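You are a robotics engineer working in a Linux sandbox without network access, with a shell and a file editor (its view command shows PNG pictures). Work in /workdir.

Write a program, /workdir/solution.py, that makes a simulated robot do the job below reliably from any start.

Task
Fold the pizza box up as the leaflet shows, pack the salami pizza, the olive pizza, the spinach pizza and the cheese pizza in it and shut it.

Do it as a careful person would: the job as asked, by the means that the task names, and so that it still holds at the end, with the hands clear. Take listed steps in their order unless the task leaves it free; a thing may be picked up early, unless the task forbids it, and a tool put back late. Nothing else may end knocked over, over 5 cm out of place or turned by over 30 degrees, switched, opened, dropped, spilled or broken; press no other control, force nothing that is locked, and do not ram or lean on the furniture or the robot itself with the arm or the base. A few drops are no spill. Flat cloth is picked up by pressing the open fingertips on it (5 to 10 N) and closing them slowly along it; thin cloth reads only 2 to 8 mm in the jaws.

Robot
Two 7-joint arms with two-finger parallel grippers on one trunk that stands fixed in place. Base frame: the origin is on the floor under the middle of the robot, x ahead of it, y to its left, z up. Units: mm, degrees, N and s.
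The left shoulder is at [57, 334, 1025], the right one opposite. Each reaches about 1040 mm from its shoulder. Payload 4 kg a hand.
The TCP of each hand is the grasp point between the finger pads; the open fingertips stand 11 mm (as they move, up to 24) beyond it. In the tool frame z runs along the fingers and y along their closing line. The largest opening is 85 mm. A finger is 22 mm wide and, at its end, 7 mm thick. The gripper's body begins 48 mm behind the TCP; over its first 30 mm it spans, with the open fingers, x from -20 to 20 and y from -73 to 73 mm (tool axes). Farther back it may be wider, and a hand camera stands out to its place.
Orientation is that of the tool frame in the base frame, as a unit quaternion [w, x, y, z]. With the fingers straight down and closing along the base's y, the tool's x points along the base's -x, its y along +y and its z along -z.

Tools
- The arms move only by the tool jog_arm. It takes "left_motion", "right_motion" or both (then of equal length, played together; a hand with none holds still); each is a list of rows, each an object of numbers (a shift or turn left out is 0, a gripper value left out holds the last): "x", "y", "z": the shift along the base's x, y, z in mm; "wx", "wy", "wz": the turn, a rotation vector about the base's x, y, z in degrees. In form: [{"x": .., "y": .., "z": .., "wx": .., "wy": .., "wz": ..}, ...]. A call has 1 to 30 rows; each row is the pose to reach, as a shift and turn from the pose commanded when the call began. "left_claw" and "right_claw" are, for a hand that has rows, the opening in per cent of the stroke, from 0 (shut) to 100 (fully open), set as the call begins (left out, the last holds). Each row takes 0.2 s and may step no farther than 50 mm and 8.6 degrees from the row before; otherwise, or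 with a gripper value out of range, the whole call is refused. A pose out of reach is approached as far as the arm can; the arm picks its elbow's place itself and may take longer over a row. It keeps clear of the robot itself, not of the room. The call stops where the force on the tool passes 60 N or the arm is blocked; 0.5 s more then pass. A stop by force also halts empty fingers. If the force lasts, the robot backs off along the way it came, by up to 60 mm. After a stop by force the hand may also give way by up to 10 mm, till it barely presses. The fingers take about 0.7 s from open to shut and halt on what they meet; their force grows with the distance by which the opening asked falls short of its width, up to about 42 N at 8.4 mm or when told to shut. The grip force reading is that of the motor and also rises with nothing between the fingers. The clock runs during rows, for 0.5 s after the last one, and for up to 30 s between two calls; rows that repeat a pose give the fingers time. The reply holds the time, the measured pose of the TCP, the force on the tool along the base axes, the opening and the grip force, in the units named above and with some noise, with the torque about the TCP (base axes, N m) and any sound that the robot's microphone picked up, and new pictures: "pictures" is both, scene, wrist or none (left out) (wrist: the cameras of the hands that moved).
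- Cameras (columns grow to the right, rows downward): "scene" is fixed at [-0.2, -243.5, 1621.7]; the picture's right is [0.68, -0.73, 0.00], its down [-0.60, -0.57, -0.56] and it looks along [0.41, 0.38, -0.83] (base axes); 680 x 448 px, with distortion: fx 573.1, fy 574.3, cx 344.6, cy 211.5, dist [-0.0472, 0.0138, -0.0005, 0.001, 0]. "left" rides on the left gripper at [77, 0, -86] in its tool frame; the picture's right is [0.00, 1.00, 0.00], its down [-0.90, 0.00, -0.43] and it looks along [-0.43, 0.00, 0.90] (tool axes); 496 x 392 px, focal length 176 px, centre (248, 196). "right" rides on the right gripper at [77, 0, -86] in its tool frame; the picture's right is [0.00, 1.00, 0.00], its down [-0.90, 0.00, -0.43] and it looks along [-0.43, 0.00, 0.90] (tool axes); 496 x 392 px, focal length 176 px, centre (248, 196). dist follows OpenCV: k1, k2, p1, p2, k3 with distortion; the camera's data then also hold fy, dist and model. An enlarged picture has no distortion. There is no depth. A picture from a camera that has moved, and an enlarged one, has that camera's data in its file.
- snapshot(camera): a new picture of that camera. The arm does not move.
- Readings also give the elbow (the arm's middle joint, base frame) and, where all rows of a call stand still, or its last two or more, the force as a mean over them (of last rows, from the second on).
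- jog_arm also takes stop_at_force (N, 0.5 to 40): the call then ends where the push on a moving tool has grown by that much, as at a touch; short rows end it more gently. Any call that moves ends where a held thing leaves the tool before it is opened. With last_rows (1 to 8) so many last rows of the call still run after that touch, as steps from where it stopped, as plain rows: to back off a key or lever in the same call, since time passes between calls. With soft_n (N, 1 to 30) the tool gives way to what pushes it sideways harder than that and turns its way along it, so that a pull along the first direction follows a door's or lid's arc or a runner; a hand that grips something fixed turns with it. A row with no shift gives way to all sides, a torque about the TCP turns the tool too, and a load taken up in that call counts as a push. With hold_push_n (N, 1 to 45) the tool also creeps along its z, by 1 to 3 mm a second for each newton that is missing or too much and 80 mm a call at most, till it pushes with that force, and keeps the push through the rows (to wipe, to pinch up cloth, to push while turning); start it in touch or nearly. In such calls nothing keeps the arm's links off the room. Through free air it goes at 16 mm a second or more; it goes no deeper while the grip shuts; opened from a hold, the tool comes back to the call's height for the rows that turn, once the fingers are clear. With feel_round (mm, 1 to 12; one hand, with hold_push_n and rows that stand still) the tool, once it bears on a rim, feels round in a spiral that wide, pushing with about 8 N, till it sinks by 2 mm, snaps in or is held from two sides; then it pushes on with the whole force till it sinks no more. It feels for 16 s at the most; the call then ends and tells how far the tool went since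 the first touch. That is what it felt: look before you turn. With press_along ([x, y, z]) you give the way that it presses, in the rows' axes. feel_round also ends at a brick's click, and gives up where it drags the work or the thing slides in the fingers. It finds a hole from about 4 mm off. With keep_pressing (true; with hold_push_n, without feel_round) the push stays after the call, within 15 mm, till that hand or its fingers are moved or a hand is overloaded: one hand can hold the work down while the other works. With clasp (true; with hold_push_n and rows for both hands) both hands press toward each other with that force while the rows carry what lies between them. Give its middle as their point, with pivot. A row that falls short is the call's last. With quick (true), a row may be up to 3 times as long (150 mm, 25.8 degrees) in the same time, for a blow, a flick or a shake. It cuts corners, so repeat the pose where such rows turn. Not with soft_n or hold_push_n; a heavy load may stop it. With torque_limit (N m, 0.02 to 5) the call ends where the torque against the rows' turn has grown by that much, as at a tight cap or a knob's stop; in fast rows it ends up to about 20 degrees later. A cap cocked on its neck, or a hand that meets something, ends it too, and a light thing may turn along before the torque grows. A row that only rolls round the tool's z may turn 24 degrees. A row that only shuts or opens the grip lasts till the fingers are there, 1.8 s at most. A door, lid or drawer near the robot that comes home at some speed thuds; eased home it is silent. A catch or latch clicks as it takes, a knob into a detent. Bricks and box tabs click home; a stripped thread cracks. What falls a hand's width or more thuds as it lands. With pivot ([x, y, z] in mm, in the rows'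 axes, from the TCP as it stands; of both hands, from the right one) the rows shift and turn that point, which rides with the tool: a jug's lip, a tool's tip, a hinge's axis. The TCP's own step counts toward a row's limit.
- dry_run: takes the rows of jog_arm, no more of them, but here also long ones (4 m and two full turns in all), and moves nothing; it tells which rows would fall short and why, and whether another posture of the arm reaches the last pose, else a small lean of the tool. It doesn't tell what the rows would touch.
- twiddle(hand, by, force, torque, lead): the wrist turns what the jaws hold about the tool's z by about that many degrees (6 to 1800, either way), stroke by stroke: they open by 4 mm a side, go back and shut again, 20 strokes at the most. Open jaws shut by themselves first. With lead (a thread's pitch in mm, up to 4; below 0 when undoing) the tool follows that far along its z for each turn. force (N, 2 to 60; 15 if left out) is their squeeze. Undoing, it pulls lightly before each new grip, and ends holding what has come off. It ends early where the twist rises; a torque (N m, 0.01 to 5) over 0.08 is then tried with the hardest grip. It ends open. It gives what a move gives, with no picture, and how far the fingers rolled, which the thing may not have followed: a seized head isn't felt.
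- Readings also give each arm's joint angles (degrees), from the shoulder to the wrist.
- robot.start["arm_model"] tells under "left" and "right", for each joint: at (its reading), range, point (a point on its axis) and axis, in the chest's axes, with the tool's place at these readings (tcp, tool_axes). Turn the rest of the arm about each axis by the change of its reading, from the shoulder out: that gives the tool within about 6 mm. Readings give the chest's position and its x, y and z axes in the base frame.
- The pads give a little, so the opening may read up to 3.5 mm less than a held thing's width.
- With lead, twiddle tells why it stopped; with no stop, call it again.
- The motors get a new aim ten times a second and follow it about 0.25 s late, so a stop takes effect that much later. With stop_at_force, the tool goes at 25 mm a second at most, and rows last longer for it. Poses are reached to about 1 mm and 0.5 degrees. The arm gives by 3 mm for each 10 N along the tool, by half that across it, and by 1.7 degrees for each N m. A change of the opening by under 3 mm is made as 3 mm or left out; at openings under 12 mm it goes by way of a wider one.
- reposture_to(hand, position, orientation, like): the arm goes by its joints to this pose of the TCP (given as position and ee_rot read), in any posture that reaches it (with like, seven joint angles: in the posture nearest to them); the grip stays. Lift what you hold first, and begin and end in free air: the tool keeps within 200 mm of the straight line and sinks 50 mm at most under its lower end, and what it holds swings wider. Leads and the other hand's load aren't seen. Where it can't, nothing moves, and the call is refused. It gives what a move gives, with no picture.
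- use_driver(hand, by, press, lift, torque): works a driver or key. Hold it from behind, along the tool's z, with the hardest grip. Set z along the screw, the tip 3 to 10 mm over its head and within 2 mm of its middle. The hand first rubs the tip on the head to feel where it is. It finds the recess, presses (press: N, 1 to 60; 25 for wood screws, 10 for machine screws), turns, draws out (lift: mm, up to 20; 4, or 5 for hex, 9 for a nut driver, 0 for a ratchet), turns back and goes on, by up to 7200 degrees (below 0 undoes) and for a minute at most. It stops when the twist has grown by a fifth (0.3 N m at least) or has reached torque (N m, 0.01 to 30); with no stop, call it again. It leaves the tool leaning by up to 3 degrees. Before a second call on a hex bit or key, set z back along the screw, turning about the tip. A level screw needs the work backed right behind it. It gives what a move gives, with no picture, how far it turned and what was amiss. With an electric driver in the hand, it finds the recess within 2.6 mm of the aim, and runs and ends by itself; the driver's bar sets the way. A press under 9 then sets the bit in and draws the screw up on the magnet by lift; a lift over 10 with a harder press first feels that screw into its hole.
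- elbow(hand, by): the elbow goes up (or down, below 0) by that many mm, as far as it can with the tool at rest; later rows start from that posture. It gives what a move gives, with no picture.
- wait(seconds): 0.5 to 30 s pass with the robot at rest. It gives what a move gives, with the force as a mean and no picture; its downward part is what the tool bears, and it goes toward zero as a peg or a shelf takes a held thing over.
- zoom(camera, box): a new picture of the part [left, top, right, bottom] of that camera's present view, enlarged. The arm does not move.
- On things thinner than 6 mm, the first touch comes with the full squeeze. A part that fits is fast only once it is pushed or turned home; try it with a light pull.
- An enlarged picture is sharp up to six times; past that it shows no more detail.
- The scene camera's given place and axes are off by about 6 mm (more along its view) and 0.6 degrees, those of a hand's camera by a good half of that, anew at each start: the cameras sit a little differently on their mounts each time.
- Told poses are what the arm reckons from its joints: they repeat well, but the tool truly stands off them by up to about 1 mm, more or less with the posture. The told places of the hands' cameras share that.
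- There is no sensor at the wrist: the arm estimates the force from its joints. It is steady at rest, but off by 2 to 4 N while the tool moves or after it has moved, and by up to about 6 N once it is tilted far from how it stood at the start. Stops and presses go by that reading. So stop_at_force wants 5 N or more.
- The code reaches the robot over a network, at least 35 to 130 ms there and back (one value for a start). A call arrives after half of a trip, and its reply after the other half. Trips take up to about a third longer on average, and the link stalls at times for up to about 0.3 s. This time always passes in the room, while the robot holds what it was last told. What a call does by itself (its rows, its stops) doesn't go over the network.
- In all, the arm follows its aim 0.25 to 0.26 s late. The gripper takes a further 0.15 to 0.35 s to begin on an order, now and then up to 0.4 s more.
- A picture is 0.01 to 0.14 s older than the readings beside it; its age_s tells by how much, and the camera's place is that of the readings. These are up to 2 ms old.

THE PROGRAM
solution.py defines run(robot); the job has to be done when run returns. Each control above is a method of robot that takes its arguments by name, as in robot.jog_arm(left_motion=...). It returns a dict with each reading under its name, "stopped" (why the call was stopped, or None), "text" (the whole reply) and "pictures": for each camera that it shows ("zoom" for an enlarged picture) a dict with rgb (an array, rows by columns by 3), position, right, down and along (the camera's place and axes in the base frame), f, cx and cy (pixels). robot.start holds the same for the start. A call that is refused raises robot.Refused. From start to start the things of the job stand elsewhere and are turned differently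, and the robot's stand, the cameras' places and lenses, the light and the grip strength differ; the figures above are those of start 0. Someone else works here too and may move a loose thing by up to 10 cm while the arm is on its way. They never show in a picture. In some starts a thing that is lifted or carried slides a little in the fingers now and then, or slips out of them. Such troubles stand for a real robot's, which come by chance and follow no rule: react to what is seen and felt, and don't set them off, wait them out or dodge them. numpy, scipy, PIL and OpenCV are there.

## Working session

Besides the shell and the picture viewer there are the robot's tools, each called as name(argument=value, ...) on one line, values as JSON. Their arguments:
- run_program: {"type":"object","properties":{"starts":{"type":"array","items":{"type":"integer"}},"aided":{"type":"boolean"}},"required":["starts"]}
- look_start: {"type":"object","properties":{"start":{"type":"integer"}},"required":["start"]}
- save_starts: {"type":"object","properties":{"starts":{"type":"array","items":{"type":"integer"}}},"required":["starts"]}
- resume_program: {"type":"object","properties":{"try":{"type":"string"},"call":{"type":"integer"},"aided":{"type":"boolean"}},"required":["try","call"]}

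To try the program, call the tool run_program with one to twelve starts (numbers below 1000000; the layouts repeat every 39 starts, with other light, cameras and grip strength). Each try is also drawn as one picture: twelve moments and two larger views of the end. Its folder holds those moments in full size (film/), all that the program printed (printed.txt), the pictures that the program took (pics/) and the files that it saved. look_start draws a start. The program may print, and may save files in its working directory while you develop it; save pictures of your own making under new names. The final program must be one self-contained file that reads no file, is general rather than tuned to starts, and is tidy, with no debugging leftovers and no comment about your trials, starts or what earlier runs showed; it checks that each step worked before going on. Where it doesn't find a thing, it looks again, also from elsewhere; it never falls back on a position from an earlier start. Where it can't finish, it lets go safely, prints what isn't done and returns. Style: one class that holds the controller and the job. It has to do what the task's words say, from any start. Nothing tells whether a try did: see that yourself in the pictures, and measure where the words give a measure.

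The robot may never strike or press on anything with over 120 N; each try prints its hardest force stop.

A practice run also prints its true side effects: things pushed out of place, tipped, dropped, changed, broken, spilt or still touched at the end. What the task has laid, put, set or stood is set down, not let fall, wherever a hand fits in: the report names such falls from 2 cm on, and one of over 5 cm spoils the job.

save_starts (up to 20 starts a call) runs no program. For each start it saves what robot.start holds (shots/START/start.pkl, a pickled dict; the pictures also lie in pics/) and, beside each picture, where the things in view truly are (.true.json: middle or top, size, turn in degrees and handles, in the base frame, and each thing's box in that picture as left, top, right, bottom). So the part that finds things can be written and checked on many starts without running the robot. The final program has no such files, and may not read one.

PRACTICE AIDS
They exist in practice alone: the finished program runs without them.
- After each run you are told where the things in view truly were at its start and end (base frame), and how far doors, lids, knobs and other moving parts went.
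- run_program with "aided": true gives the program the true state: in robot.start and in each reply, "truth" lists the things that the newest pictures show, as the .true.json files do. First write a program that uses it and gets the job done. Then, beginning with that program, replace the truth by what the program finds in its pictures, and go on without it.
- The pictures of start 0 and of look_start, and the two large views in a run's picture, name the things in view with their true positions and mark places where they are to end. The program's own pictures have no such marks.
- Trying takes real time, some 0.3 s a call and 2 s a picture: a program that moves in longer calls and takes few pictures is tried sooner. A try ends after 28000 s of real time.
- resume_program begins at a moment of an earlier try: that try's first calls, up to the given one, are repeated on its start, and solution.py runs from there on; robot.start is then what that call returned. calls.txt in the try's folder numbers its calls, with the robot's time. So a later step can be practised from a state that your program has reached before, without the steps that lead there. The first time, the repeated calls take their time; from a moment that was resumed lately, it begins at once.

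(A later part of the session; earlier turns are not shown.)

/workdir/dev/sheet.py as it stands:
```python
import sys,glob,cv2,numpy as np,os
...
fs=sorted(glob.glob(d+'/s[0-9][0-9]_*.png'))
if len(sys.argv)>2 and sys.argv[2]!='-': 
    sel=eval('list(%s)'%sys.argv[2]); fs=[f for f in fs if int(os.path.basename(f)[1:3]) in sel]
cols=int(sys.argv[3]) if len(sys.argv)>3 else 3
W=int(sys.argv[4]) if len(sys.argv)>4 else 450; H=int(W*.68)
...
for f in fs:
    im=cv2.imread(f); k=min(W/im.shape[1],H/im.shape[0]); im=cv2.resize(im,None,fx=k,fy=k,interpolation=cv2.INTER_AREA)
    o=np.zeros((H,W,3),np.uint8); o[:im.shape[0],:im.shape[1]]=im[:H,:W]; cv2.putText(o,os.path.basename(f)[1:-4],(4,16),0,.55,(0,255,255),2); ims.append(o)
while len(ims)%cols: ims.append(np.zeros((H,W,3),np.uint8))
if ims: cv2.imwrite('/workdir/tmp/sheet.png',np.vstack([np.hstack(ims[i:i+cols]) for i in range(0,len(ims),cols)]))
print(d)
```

View /workdir/tmp/sheet.png

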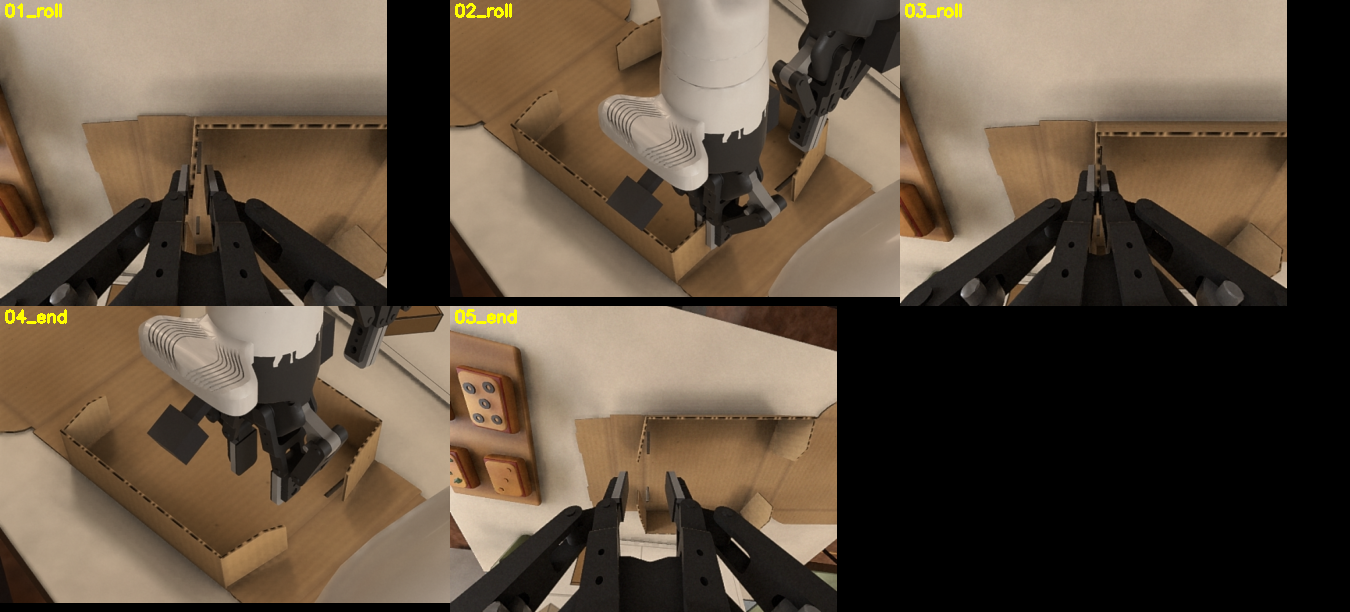

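```bash
cd /workdir && ls && cat dev/core.py
```

```text
dev
pics
runs
shots
solution.py
start0
tmp
import numpy as np, cv2, pickle
from scipy.spatial.transform import Rotation as Ro
DOWN=Ro.from_quat([0,1,0,0])
TIP=24.0
def Rq(q): return Ro.from_quat([q[1],q[2],q[3],q[0]])
def ori(s): return Ro.from_rotvec([s[5],-s[4],0],degrees=True)*Ro.from_euler('z',s[3],degrees=True)*DOWN
def tcp(s): return s[:3]-ori(s).apply([0,0,TIP])
def state(p,R,near):
    z=R.apply([0,0,1]); h=np.hypot(z[0],z[1]); t=np.degrees(np.arctan2(h,-z[2]))
    l=z[:2]/max(h,1e-9)*t
    Y=Ro.from_rotvec([l[1],-l[0],0],degrees=True).inv()*R*DOWN.inv()
    y=Y.as_rotvec(degrees=True)[2]; y+=360*round((near-y)/360)
    return np.r_[np.array(p)+z*TIP,y,l]
_log=open('log.txt','w')
def print(*a): _log.write(' '.join(map(str,a))+'\n'); _log.flush()
PIV={'left side':(-91.5,0),'right side':(91.5,0),'back wall':(0,96.6),'front wall':(0,-96.6)}
CEN={'left side':(-115.6,0),'right side':(115.6,0),'back wall':(0,120.7),'front wall':(0,-120.7),'left back ear':(-115.6,120.2),'right back ear':(115.6,120.2),'left front ear':(-115.5,-122.5),'right front ear':(115.5,-122.5),'wall top':(0,-148),'inner wall':(0,-175.2),'lid':(0,236.4),'right lid wing':(106.3,239.3),'left lid wing':(-106.3,239.3)}
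np.set_printoptions(precision=1,suppress=True,linewidth=200)
class Dev:
    # state: tip xyz, yaw, pointing lean (x,y) degrees
    def __init__(s,robot,yaws=(0,0)):
        s.robot=robot; s.r=robot.start if 'left_position' in robot.start else robot.wait(seconds=.5); s.cmd={}; s.n=0; s.quiet=False; s.calls=0; s.T={}
        for h,y in zip(('left','right'),yaws): s.cmd[h]=np.r_[0,0,0,y,0,0.]; s.sync(h)
        s.table=740.; s.c=None; s.truth(s.r)
        if 'scene' not in s.r['pictures']: s.scam=robot.snapshot(camera='scene'); s.truth(s.scam); s.scam=s.scam['pictures']['scene']
        if 'left_position' not in s.r: pass
    def meas(s,h): return state(s.r[h+'_position'],Rq(s.r[h+'_ee_rot']),s.cmd[h][3])
    def sync(s,h): s.cmd[h]=s.meas(h)
    def truth(s,r):
        tr=r.get('truth')
        if not tr: return
        if isinstance(tr,dict): tr=tr.get('things',tr)
        out=[]; s.seen={t['name']:t for t in tr}
        for t in tr:
            o=s.T.get(t['name']); s.T[t['name']]=t
            if 'now' in t and (o['now'] if o else 0)!=t['now']: out.append('%s=%.1f'%(t['name'][10:].replace('left ','L').replace('right ','R').replace(' ','_'),t['now']))
            if t['name']=='pizza box' and (not o or any(o[k]!=t[k] for k in ('centre','yaw','tilt'))): out.insert(0,'box %s yaw %s tilt %s'%(t['centre'],t['yaw'],t['tilt']))
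        if out: print('      T:',' '.join(dict.fromkeys(out)))
    def frame(s):
        A=[(0,0)];Q=[s.T['pizza box']['centre'][:2]]; flat=all(abs(t.get('now',0))<1 for t in s.T.values())
        for n,t in s.seen.items():
            if n[10:] in PIV: A.append(PIV[n[10:]]); Q.append(t['pivot'][:2])
            if flat and n[10:] in CEN: A.append(CEN[n[10:]]); Q.append(t['centre'][:2])
        A=np.array(A)@[1,1j]; Q=np.array(Q)@[1,1j]
        e=np.sum((Q-Q.mean())*np.conj(A-A.mean())) if len(A)>2 else np.exp(1j*np.radians(s.T['pizza box']['yaw'])); e/=abs(e)
        c=Q.mean()-e*A.mean(); s.c=np.array([c.real,c.imag]); s.yaw=np.degrees(np.angle(e)); print('frame',s.c,round(s.yaw,2))
    def B(s,u,v,w,yaw=0,lu=0,lv=0):
        a=np.radians(s.yaw); M=np.array([[np.cos(a),-np.sin(a)],[np.sin(a),np.cos(a)]])
        return np.r_[s.c+M@[u,v],s.table+w,yaw+s.yaw,M@[lu,lv]]
    def inB(s,st):
        a=np.radians(s.yaw); M=np.array([[np.cos(a),np.sin(a)],[-np.sin(a),np.cos(a)]])
        return np.r_[M@(st[:2]-s.c),st[2]-s.table,st[3]-s.yaw,M@st[4:6]]
    def force(s,h):
        a=np.radians(s.yaw); M=np.array([[np.cos(a),np.sin(a),0],[-np.sin(a),np.cos(a),0],[0,0,1]])
        return M@s.r[h+'_wrist_force']
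    def rows(s,h,way,step):
        out=[];a=s.cmd[h]
        for b in way:
            b=np.array(b,float)
            n=int(max(np.linalg.norm(tcp(b)-tcp(a))/step,np.linalg.norm(b[:3]-a[:3])/step,np.hypot(b[3]-a[3],np.linalg.norm(b[4:]-a[4:]))/7.5)-1e-6)+1
            out+=[a+(b-a)*i/n for i in range(1,n+1)]; a=b
        return out
    def go(s,left=None,right=None,step=40,lc=None,rc=None,tag='',**kw):
        P={h:s.rows(h,w,step) for h,w in (('left',left),('right',right)) if w is not None}
        N=max(map(len,P.values()))
        for h in P: P[h]+=[P[h][-1]]*(N-len(P[h]))
        i=0
        while i<N:
            j=min(N,i+30)
            while any(abs(P[h][k][3]-s.cmd[h][3])>165 for h in P for k in range(i,j)): j-=1
            a={}
            for h in P:
                p0=tcp(s.cmd[h]);R0=ori(s.cmd[h]).inv()
                a[h+'_motion']=[dict(zip(('x','y','z','wx','wy','wz'),map(float,np.r_[tcp(q)-p0,(ori(q)*R0).as_rotvec(degrees=True)]))) for q in P[h][i:j]]
                c=lc if h=='left' else rc
                if c is not None: a[h+'_claw']=float(c)
            k=dict(kw)
            if j<N: k.pop('pictures',None)
            s.r=s.robot.jog_arm(**a,**k); s.calls+=1
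            for h in P: s.cmd[h]=P[h][j-1].copy()
            msg=' '.join('%s %s F%s o%.1f'%(h[0].upper(),s.inB(s.meas(h)),s.force(h),s.r[h+'_opening']) for h in P)
            extra=[l for l in s.r['text'].split('\n') if not l.startswith(('time_s','left_','right_','chest','left joints','right joints','truth'))]
            if not s.quiet or (s.r['stopped'] and 'stop_at_force' not in kw): print('#%d %.0fs %s'%(s.calls,s.r['time_s'],tag),msg,' | '.join(extra).replace('the force on the tool changed by as much as was asked; the commanded pose now lies on the row\'s line, as far along as the tool got','touch')[:200])
            s.truth(s.r)
            if s.r['stopped']:
                for h in P: s.sync(h)
                return s.r['stopped']
            i=j
    def L(s,*w,**k): return s.go(left=w,**k)
    def R(s,*w,**k): return s.go(right=w,**k)
    def H(s,h,*w,claw=None,**k): return s.go(**{h:w,h[0]+'c':claw},**k)
    def D(s,u,v,w=0): return s.B(u,v,w)[:3]-s.B(0,0,0)[:3]
    def rel(s,h,*d,**k): return s.H(h,*[s.cmd[h]+np.r_[s.D(*q[:3]),(list(q[3:])+[0,0,0])[0],s.D(*(list(q[4:])+[0,0])[:2])[:2]] for q in d],**k)
    def push(s,h,n,d=None,rows=6,**k):
        if d is not None: k['press_along']=[float(x) for x in s.D(*d)]
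        r=s.H(h,*[s.cmd[h]]*rows,hold_push_n=n,**k); s.sync(h); return r
    def zoom(s,name,cam,box):
        r=s.robot.zoom(camera=cam,box=box); s.calls+=1; s.n+=1; cv2.imwrite('s%02d_%s.png'%(s.n,name),r['pictures']['zoom']['rgb'][:,:,::-1]); s.truth(r)
    def shot(s,name,at=(0,0,20),rad=190,cam='scene'):
        if cam=='scene':
            p=s.robot.start['pictures'].get('scene') if not hasattr(s,'scam') else s.scam
            d=s.B(*at)[:3]-p['position']; z=d@p['along']; x=d@p['right']/z*p['f']+p['cx']; y=d@p['down']/z*p['f']+p['cy']; r=rad/z*p['f']
            box=[max(0,x-r),max(0,y-r*.66),min(680,x+r),min(448,y+r*.66)]
            r=s.robot.zoom(camera='scene',box=[int(b) for b in box]); im=r['pictures']['zoom']['rgb']
        else:
            r=s.robot.snapshot(camera=cam); im=r['pictures'][cam]['rgb']
        s.calls+=1; s.n+=1; cv2.imwrite('s%02d_%s.png'%(s.n,name),im[:,:,::-1]); print('#%d shot %d %s'%(s.calls,s.n,name)); s.truth(r)
        return r
```

```bash
cd /workdir && cat dev/ops.py && cat dev/e1.py && cat dev/last.sh && ls runs | tail -5
```

```text
def rot2(a): a=np.radians(a); return np.array([np.cos(a),np.sin(a)])
def short(o): return np.interp(o,[0,20,42,65,85],[0,.3,2.4,6.8,13])
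def corner(s,st,y,op,toward=None):
    """state that puts the lowest corner of the finger face at offset y (toward a box direction) on st's point"""
    R=ori(st); ax=R.apply([0,1,0]); sg=1 if toward is None else np.sign(ax@s.D(*toward))
    x=-11*np.clip(R.apply([1,0,0])[2]*20,-1,1)
    q=st.copy(); q[:3]-=R.apply([x,sg*y,-short(op)]); return q
def hold(s,h,u,v,yaw,lu=0,lv=0,w=3,n=42,op=20,against=(0,0)):
    P=lambda w:corner(s,s.B(u,v,w,yaw,lu,lv),0,op)
    s.H(h,P(90),P(w+2),claw=op/.85)
    s.push(h,n,(*(np.array(against)*.12),-1),keep_pressing=True,tag='hold')
def unhold(s,h,up=110):
    s.rel(h,(0,0,32),(0,0,32)); s.sync(h); q=s.inB(s.cmd[h]); q[2]=up; s.H(h,s.B(*q))
def lift(s,h,hinge,out,L,yaw,lean=(0,0),to=48,N=17,op=60,extra=0):
    B=s.B; hinge=np.array(hinge,float); out=np.array(out,float); l=np.array(lean)-4*out
    P=lambda d,w:corner(s,B(*(hinge+out*d),w,yaw,*l),op/2,op,out)
    s.H(h,P(L+6,80),claw=op/.85)
    for k in range(1):
        s.H(h,P(L+6,4))
        s.H(h,P(L+6,-5),step=1,stop_at_force=6,tag='table')
        s.push(h,N,(*-out,0),rows=8,tag='edge')
        d0=(s.inB(s.meas(h))-s.inB(P(L,0)))[:2]@out
        ang=np.degrees(np.cumsum([1.5,1.5,2,2,3,3,4,4,5]+[6]*20)/L); ang=np.r_[ang[ang<to-2],to,to]
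        s.rel(h,*[(*(out*(L*(np.cos(t)-1)-extra*min(1,L*t/30))),L*np.sin(t)) for t in np.radians(ang)],tag='lift')
        ok=s.force(h)[:2]@out>4
        s.rel(h,(*(out*12),0),(*(out*(L*(1-np.cos(np.radians(to)))+18)),0),tag='off %s d0=%.1f'%(ok,d0)); s.sync(h)
        return hinge+out*d0*.8
        s.frame()
def over(s,h,hinge,out,L,yaw,lean=(0,0),to=133,frm=15,dwell=0,press=0):
    B=s.B; hinge=np.array(hinge,float); out=np.array(out,float)
    P=lambda d,w:B(*(hinge+out*d),max(w,2+11*np.sin(np.radians(np.hypot(*lean)))),yaw,*lean)
    s.H(h,P(L+20,45),P(L+20,45),claw=0)
    way=[P(L+20,12),P(L+18,2)]
    for a in np.r_[frm,np.arange(25,to-4,12),to]:
        c,n=rot2(a)
        if a<=90: way.append(P(L*c+1.5*n+12.5-2,1.5+L*n-15))
        else:
            r=L-8; k=np.interp(a,[120,135],[1,0]); way.append(P(r*c+1.5*n+6.5+6*k,1.5+r*n-1.5*c-8*k))
    s.H(h,*way,way[-1],tag='over')
    if press: s.push(h,press,(0,0,-1),tag='press')
    if dwell:
        r_=s.robot.wait(seconds=dwell); s.calls+=1; s.truth(r_)
    s.H(h,P(-5,38),P(35,45),P(40,75),tag='off')
def ear(s,h,su,sv,yaw,lean=(0,0),to=145,side=86,r=40,R=13):
    B=s.B; t=np.radians(side); up=np.array([su*np.cos(t),0,np.sin(t)]); inn=np.array([-su*np.sin(t),0,np.cos(t)]); al=np.array([0,sv,0.])
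    H=np.array([su*91.5,sv*93.2,1.5]); way=[]
    for a in np.r_[-32,-15,np.linspace(0,to,11)]:
        c,n=rot2(a); e=al*c+inn*n; nn=al*n-inn*c
        hh=np.interp(a,[60,120],[42,20]); p=H+up*hh+e*r; nh=nn[:2]/np.linalg.norm(nn[:2])
        way.append(B(*(p[:2]+nh*R),9,yaw,*lean))
    top=way[0].copy(); top[2]=s.table+85
    s.H(h,top,*way,*way[-1:]*6,claw=0,tag='ear')
    q=s.inB(way[-1]); s.H(h,B(q[0]-su*8,q[1],q[2]+10,yaw,*lean),B(q[0]-su*20,q[1]+sv*10,70,yaw,*lean),B(q[0]-su*20,q[1]+sv*10,85,yaw,*lean),tag='off')

def front(s,h='right',yaw=0,U=-45):
    B=s.B
    s.R(B(0,-200,120,yaw))
    hg=lift(s,h,(0,-148),(0,-1),49,yaw,to=66,N=15)
    s.frame()
    op=42
    P=lambda x,z:corner(s,B(U,-96.6+x,1.5+max(z,1),yaw),op/2+7,op,(0,1))
    s.R(P(-120,50),P(-120,50),rc=op/.85)
    def C(t1,b,r=42):
        c,n=rot2(t1+b); p=48.1*rot2(t1)*[-1,1]+6.6*rot2(t1+b/5)*[-1,1]
        if t1+b<=90: return P(p[0]-46*c-1.5*n-5,p[1]+46*n-13)
        k=np.interp(t1+b,[120,135],[1,0]); return P(p[0]-(r-3)*c-1.5*n-6*k,p[1]+(r-3)*n-1.5*c-8*k)
    s.R(P(-112,1.5),*[C(*q) for q in ((0,20),(2,35),(5,50),(10,65),(20,70),(35,72),(50,75))],tag='up')

def nudge(s,h,su,yaw,lean):
    P=lambda u,w:s.B(su*u,-50,w,yaw,*lean)
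    s.H(h,P(130,85),P(125,30),*[P(102,30)]*10,tag='nudge'); s.H(h,P(125,32),P(125,85))
def roll(s,h='right',yaw=0,U=-45):
    B=s.B
    P=lambda x,z,l,op=42:corner(s,B(U,-96.6+x,1.5+z,yaw,0,l),op/2,op,(0,1))
    for x,z,l in ((-6,75,10),(10,73,18),(22,68,24),(29,61,26),(32,54,26),(33,46,24),(33,38,18),(32,30,10),(31,24,3)):
        s.R(P(x,z,l),tag='a%d %d'%(x,z))
    for o,c in ((30,9),(19,6),(13,4)):
        q=B(U,-96.6+c,20,yaw); s.R(q,q,q,rc=o/.85,tag='close')
    unhold(s,'left',90)
    s.L(B(60,-40,90,270,-20,0),B(60,-92,80,270,-20,0),B(60,-92,62,270,-20,0),lc=0)
    s.shot('roll',cam='right')
    s.push('left',25,(0,0,-1),rows=10,keep_pressing=True,tag='top')
    q=B(U,-96.6+3.3,20,yaw); s.R(q,q,q,rc=0,tag='close')
    s.shot('roll'); s.shot('roll',cam='right')
    s.R(q,q,q,rc=40); s.rel('right',(0,0,80)); unhold(s,'left',150); s.shot('end'); s.shot('end',cam='right')
def run(robot):
    s=Dev(robot,(270,-270)); s.frame(); B=s.B
    nudge(s,'right',-1,-270,(0,15)); s.R(B(0,-130,90,-270,0,15)); nudge(s,'right',1,-270,(0,15))
    front(s); roll(s)
d=$(ls -d /workdir/runs/*_start* | sort -V | tail -1); cat $d/log.txt | tail -n ${1:-200}; python3 /workdir/dev/sheet.py - ${2:--} ${3:-3} ${4:-450}
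023_start18
024_start18
025_start18
026_start18
027_start18
```

View /workdir/start0/pics/000_scene.png

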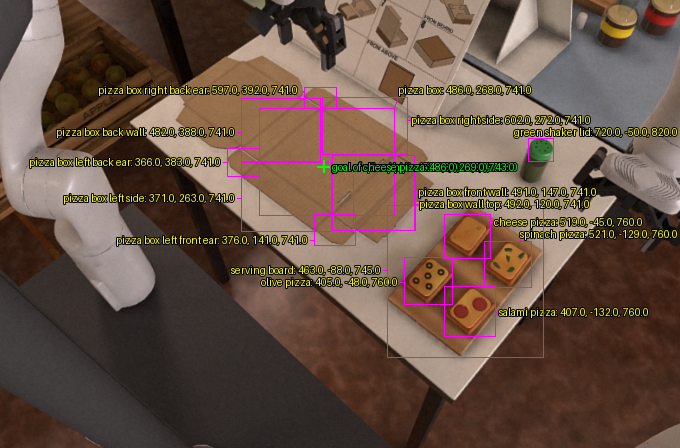

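```bash
cd /workdir && cat runs/026_start18/log.txt | cut -c1-200; ls runs/026_start18 tmp; cat dev/sheet.py
```

```text
      T: box [409.0, 117.0, 741.0] yaw 10.0 tilt 0
frame [408.9 117. ] 10.22
#1 5s  L [ 15.   -0.3 180.  152.1   0.3 -17.5] F[ 1.6 -0.7 -0.8] o21.1 R [ -76.6 -181.   163.5 -173.8   -0.2    9.3] F[-0.3  2.4 -1.3] o59.2 
#2 9s  L [ -0.5  49.6 150.6 270.2   0.  -30. ] F[ 2.4 -1.3  0. ] o21.1 R [-120.2  -60.2  119.6 -270.1   -0.    15.1] F[-0.6  2.7 -0.5] o59.2 
#3 10s  L [  7.9  15.1   9.9 269.9  -0.2 -30. ] F[ 1.4 -0.1 -0.8] o21.1 
#4 12s hold L [  7.7  14.9   7.8 269.8   0.4 -31.1] F[ 0.3  4.4 42.4] o20.8 
#5 14s  R [-114.8  -23.2   80.  -270.     4.1   15.2] F[-0.3  1.  -1.7] o59.2 
#6 15s  R [-114.9  -23.5    2.6 -270.     3.9   15.1] F[ 1.7  3.8 -2.4] o59.2 
#7 17s table R [-114.7  -23.1   -0.  -270.     3.9   15.2] F[-0.5  3.6 -3.1] o59.2 stopped in row 8 (right hand): touch
#8 20s edge R [-102.9  -24.3   -1.2 -269.7    2.5   14.9] F[-11.6   0.7   0. ] o60.8 
      T: box [414.0, 119.0, 741.0] yaw 11.0 tilt 0 Lfront_ear=0.1 front_wall=0.1 Rback_ear=0.1 Lback_ear=0.1
#9 23s lift R [ -84.7  -24.1   35.6 -269.7    2.7   14.9] F[-9.4  0.3  2.1] o60.8 
      T: box [414.0, 118.0, 741.0] yaw 11.0 tilt 0 Lside=50.1
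#10 24s off True d0=-6.5 R [-110.4  -23.5   36.1 -270.     4.1   15.2] F[ 2.   1.  -2.2] o59.2 
      T: Lside=21.1
#11 26s  R [-154.8  -34.3   44.4 -270.2    0.1   14.9] F[ 1.1 -0.9 -3.1] o0.0 
#12 29s over R [ -67.4  -34.9   27.1 -270.    -0.7   14.8] F[-6.1  1.2  0.8] o0.0 
      T: Lside=135.7 Lfront_ear=-2.1 front_wall=0.0 Lback_ear=-2.0
#13 31s press R [ -63.3  -34.5   22.8 -270.     0.    14.8] F[-3.8  0.1 11.6] o0.0 
      T: Lside=142.9 Lfront_ear=-18.0 Lback_ear=-18.0
      T: Lside=144.9 Lfront_ear=-24.7 Lback_ear=-24.7
#15 45s off R [-125.5  -35.3   68.2 -270.2    0.    14.8] F[ 1.4  2.7 -1.9] o0.0 
      T: box [415.0, 118.0, 741.0] yaw 11.0 tilt 0 Lside=86.3 Lfront_ear=-10.1 Lback_ear=-10.1
#16 46s  L [  4.9  15.1  20.2 270.2   0.3 -30.1] F[ 1.8 -0.2 -1. ] o19.2 stopped in row 2 (left hand): the held thing left the tool; the commanded pose is now the measured one
      T: box [412.0, 119.0, 742.0] yaw 11.0 tilt 0
#17 47s  L [  4.7  15.2 110.5 270.2   0.2 -30.1] F[ 1.3 -0.  -1.7] o19.2 
frame [412.4 119. ] 11.19
#18 50s  L [119.6  59.9 120.4 269.8  -0.2 -14.8] F[ 1.7 -0.1 -0.2] o59.2 R [   0.6  -50.   112.8 -269.8   -0.2   29.8] F[ 4.7  4.  -3.4] o20.8 
#19 52s  R [  -7.2  -14.7    7.6 -269.9    0.1   30.2] F[1.2 0.8 6.4] o19.2 
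      T: box [413.0, 120.0, 741.0] yaw 11.0 tilt 0
#20 54s hold R [  -6.7  -14.5    7.2 -269.7   -0.5   30.6] F[-7.  -4.5 41.8] o20.8 
#21 56s  L [115.4  24.   79.  270.   -4.1 -14.8] F[ 0.7 -0.4 -0.1] o59.2 
#22 57s  L [114.8  23.9   3.8 269.9  -4.2 -14.9] F[1.7 0.1 0.3] o59.2 
      T: box [414.0, 120.0, 741.0] yaw 11.0 tilt 0
#23 60s table L [116.4  23.8  -0.1 269.9  -3.4 -14.9] F[ 0.5 -1.1  0.6] o59.2 stopped in row 9 (left hand): touch
#24 62s edge L [109.2  24.7   1.5 269.9  -2.6 -15. ] F[16.5 -1.3 -1.2] o60.8 
      T: box [413.0, 120.0, 741.0] yaw 11.0 tilt 0 Rside=2.7
#25 65s lift L [ 89.3  25.   38.1 270.   -2.8 -14.8] F[9.  0.4 3.2] o60.4 
      T: Rside=52.6
#26 67s off True d0=-0.1 L [115.8  23.2  35.1 270.   -4.  -14.9] F[ 0.9 -0.8  0. ] o59.2 
      T: Rside=22.8
#27 68s  L [160.2  35.   45.3 269.9   0.1 -14.9] F[ 0.7  0.1 -0.6] o0.0 
#28 71s over L [ 72.6  35.5  29.5 270.    0.7 -15. ] F[ 8.6 -0.4  1.2] o0.0 
      T: Rside=135.4 Rback_ear=-1.6 Rfront_ear=-1.6
#29 73s press L [ 70.3  34.8  25.6 269.9   0.5 -15.1] F[ 2.6  2.7 11. ] o0.0 
      T: Rside=141.0 Rback_ear=-13.3 Rfront_ear=-13.3
      T: box [414.0, 121.0, 741.0] yaw 11.0 tilt 0 Rside=141.9 Rback_ear=-16.3 Rfront_ear=-16.3
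#31 87s off L [128.4  35.7  69.7 270.   -0.5 -15. ] F[ 1.4  0.7 -1. ] o0.0 
      T: Rside=84.5 Rback_ear=-3.5 Rfront_ear=-3.6
frame [413.8 120.8] 11.37
#32 92s ear L [ 56.3  67.8  18.3 270.1  -0.7  -0.1] F[0.1 1.  0.4] o0.0 
      T: Rback_ear=142.6 Rside=81.5
#33 94s off L [ 36.8  78.1  79.3 270.1  -0.4  -0.2] F[ 0.3  0.9 -0.1] o0.0 
      T: Rback_ear=76.4 Rside=79.4
#34 100s ear L [-62.2  68.3  17.9 270.1  -0.7  -0. ] F[0.7 1.6 0.5] o0.0 
      T: Lback_ear=150.3 Lside=81.6 Rback_ear=76.2
#35 101s off L [-42.2  78.1  78.6 270.1  -0.7  -0. ] F[0.3 0.9 0.2] o0.0 
      T: Lback_ear=81.1 Lside=79.8
#36 102s  R [  -6.9  -16.7   15.  -270.2    0.1   30. ] F[ 1.6  3.7 -3.3] o19.2 
      T: box [414.0, 120.0, 742.0] yaw 11.0 tilt 0 Lback_ear=80.7
#37 104s  R [  -8.2  -16.9  111.  -270.1    0.1   29.9] F[ 2.2  2.6 -4.3] o19.2 
frame [414.4 120. ] 11.19
#38 105s  L [ -2.3  50.5 113.4 269.7  -0.5 -29.8] F[ 2.5 -1.  -0.9] o20.8 R [   0.3 -149.8  121.  -270.1   -0.1   -0.1] F[-1.3  1.8 -2.4] o0.0 
#39 108s  L [ -2.6  25.1   8.1 269.8  -0.2 -30.1] F[ 1.3  0.6 12.2] o19.2 
      T: box [415.0, 120.0, 741.0] yaw 11.0 tilt 0
#40 109s hold L [ -2.5  25.1   7.8 269.8   0.1 -30.3] F[ 0.3  7.  41.7] o19.9 
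#41 116s ear R [  59.5  -68.2   24.2 -270.1   -0.1   -0.2] F[-0.3  1.6 -3.2] o0.0 
      T: Rfront_ear=144.8 Rside=80.0
#42 117s off R [  39.   -78.6   85.5 -270.1   -0.    -0.2] F[-0.2  3.3 -0.8] o0.0 
      T: Rfront_ear=79.3 Rside=78.7
#43 122s ear R [ -59.4  -68.2   24.7 -270.1   -0.1   -0.2] F[-1.7  1.9  0.2] o0.0 
      T: Lfront_ear=146.0 Lside=81.5 Rfront_ear=79.1
#44 123s off R [ -39.1  -78.8   86.2 -270.2   -0.    -0.2] F[-0.8  1.9 -1.2] o0.0 
      T: Lfront_ear=78.5 Lside=79.8
#45 128s  R [ -15.1 -152.5  125.5 -105.     0.4    0.1] F[-3.1  1.8 -0.9] o0.0 
      T: Lfront_ear=78.3
#46 132s  R [  -0.2 -200.1  150.4    0.1   -0.1    0.2] F[-1.3  1.9 -1.3] o0.0 
#47 133s  R [  -0.3 -172.6   76.2   -0.     0.     3.8] F[ 0.2  2.  -1.9] o60.0 
#48 134s  R [  -0.3 -172.     0.5    0.1    0.     4. ] F[ 1.1  1.5 -0.7] o60.0 
      T: box [415.0, 119.0, 741.0] yaw 11.0 tilt 0
#49 136s table R [  -0.5 -172.8   -3.1    0.1    0.     4. ] F[-0.5  1.3 -1.3] o60.0 stopped in row 8 (right hand): touch
#50 139s edge R [   1.1 -167.1   -4.    -0.4   -0.1    2.5] F[ -2.3 -14.8  -0.6] o61.9 
#51 142s lift R [   1.  -128.6   44.    -0.     0.1    3.4] F[ 0.3 -1.8  1.7] o60.8 
      T: box [415.0, 120.0, 741.0] yaw 11.0 tilt 0 inner_wall=67.0 wall_top=13.4
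#52 143s off False d0=0.5 R [  -0.4 -173.    41.9    0.1    0.1    4.1] F[ 1.3 -0.4 -1.1] o60.0 
      T: inner_wall=31.1 wall_top=1.2
frame [414.8 119.6] 11.04
#53 145s  R [   0.6 -244.6   48.6   -0.    -0.    -0.2] F[-2.1  1.  -0.6] o42.0 
#54 147s up R [   0.2 -141.    69.9   -0.1   -0.    -0.3] F[ 0.3  1.3 -3.2] o42.0 
      T: inner_wall=58.4 wall_top=11.6 front_wall=53.6 Lside=79.6 Rfront_ear=79.3 Lfront_ear=80.0
#55 148s a-6 75 R [   0.8 -122.4   71.1   -0.1   -0.1    9.9] F[ 0.7  1.3 -1.1] o42.4 
      T: inner_wall=50.9 wall_top=9.4 front_wall=68.2 Rfront_ear=83.9 Lfront_ear=84.3 Rside=78.6
#56 149s a10 73 R [   0.6 -106.5   66.1   -0.1   -0.3   18. ] F[1.8 0.6 0.1] o42.0 
      T: inner_wall=50.8 wall_top=9.2 front_wall=80.0 Rfront_ear=87.1 Lfront_ear=87.2
#57 150s a22 68 R [  0.5 -92.4  59.   -0.   -0.   23.9] F[1.1 3.8 1.8] o42.4 
      T: inner_wall=52.1 front_wall=90.6 Rfront_ear=91.3 Lfront_ear=91.2
#58 150s a29 61 R [  0.5 -85.4  52.    0.   -0.2  25.8] F[1.5 3.5 0.5] o42.4 
      T: wall_top=13.1 inner_wall=61.8 front_wall=91.7 Rfront_ear=96.9 Lfront_ear=97.6 Lside=79.5
#59 151s a32 54 R [  0.6 -82.3  45.2   0.   -0.2  26.1] F[0.5 2.7 4. ] o42.4 
      T: wall_top=15.3 inner_wall=71.7 front_wall=92.9 Rfront_ear=104.0 Lfront_ear=105.3 Rside=78.5
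#60 shot 1 roll
#61 152s a33 46 R [  0.8 -79.1  44.2   0.1   0.   24.7] F[-1.2  3.  13.2] o43.6 
      T: box [415.0, 119.0, 741.0] yaw 11.0 tilt 0 inner_wall=73.8 front_wall=93.0 Rfront_ear=104.3 Lfront_ear=106.2 Lside=79.4 Rside=78.7
#62 154s a33 38 R [  0.7 -77.1  43.8   0.3   0.2  19.3] F[-2.   3.2 22.3] o44.4 
      T: wall_top=12.3 inner_wall=80.4 front_wall=92.6 Rfront_ear=103.3 Lfront_ear=103.9 Lside=79.6 Rside=79.5
#63 155s a32 30 R [  0.8 -76.5  41.5   0.2   0.2  11.3] F[-3.   7.7 27.5] o46.4 
      T: inner_wall=89.1 wall_top=7.4 front_wall=92.1 Rfront_ear=101.9 Lfront_ear=102.4 Lside=80.6 Rside=80.4
#64 157s a31 24 R [  0.9 -82.1  27.1   0.2  -0.1   3.4] F[-0.9  2.4  1.6] o41.5 stopped in row 1 (right hand): the held thing left the tool; the commanded pose is now the measured one
      T: inner_wall=122.6 wall_top=13.1 front_wall=89.7 Rfront_ear=89.6 Lfront_ear=89.6 Lside=85.3 Rside=85.3
#65 shot 2 roll
#66 159s close R [  1.1 -85.3  27.    0.1   0.3   0.2] F[-3.   1.3  9.4] o33.6 
      T: wall_top=27.5 inner_wall=125.4 front_wall=90.4 Rfront_ear=89.9 Lfront_ear=89.9 Lside=86.4 Rside=86.4
#67 160s close R [  1.4 -90.5  25.3  -0.    0.    0.1] F[2.  2.2 5.9] o17.6 
      T: wall_top=35.9 inner_wall=123.1 front_wall=90.3 Rfront_ear=89.8 Lfront_ear=89.8 Lside=87.0 Rside=87.0
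#68 162s close R [  1.  -94.6  23.1  -0.    0.1  -0.5] F[-1.  -1.3  3.5] o9.2 
      T: wall_top=55.9 inner_wall=123.0 front_wall=90.6 Rfront_ear=90.0 Lfront_ear=90.0 Lside=87.5 Rside=87.5
#69 shot 3 roll
      T: wall_top=56.2 inner_wall=122.8 Lside=87.6
#70 shot 4 roll
      T: wall_top=56.6 inner_wall=122.6 Rside=87.6
#71 164s  R [  0.2 -94.   23.6  -0.    0.1  -0.5] F[-1.7  4.2 -0.3] o34.0 
      T: wall_top=41.9 inner_wall=109.0 front_wall=88.2 Lfront_ear=89.4 Rfront_ear=89.4 Lside=87.7
#72 166s  R [  0.  -93.  101.   -0.   -0.2  -0.1] F[-2.4  0.9 -0.7] o34.0 
      T: inner_wall=72.0 wall_top=27.0 Lside=86.6 Rside=84.7 front_wall=51.4 Rfront_ear=83.2 Lfront_ear=84.6
#73 shot 5 end
#74 shot 6 end
runs/026_start18:
calls.txt
film
film.png
log.txt
pics
printed.txt
s01_roll.png
s02_roll.png
s03_roll.png
s04_roll.png
s05_end.png
s06_end.png
solution.py

tmp:
a.png
b.png
geo.py
hand.py
lay.py
lay2.py
m0.png
m1.png
m2.png
mont.py
sheet.png
stitch.py
import sys,glob,cv2,numpy as np,os
d=max(glob.glob('/workdir/runs/*_start*'),key=lambda f:int(os.path.basename(f).split('_')[0])) if len(sys.argv)<2 or sys.argv[1]=='-' else glob.glob('/workdir/runs/%s*'%sys.argv[1])[0]
fs=sorted(glob.glob(d+'/s[0-9][0-9]_*.png'))
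if len(sys.argv)>2 and sys.argv[2]!='-': 
    sel=eval('list(%s)'%sys.argv[2]); fs=[f for f in fs if int(os.path.basename(f)[1:3]) in sel]
cols=int(sys.argv[3]) if len(sys.argv)>3 else 3
W=int(sys.argv[4]) if len(sys.argv)>4 else 450; H=int(W*.68)
ims=[]; cv2.imwrite("/workdir/tmp/sheet.png",np.zeros((8,8,3),np.uint8))
for f in fs:
    im=cv2.imread(f); k=min(W/im.shape[1],H/im.shape[0]); im=cv2.resize(im,None,fx=k,fy=k,interpolation=cv2.INTER_AREA)
    o=np.zeros((H,W,3),np.uint8); o[:im.shape[0],:im.shape[1]]=im[:H,:W]; cv2.putText(o,os.path.basename(f)[1:-4],(4,16),0,.55,(0,255,255),2); ims.append(o)
while len(ims)%cols: ims.append(np.zeros((H,W,3),np.uint8))
if ims: cv2.imwrite('/workdir/tmp/sheet.png',np.vstack([np.hstack(ims[i:i+cols]) for i in range(0,len(ims),cols)]))
print(d)
```

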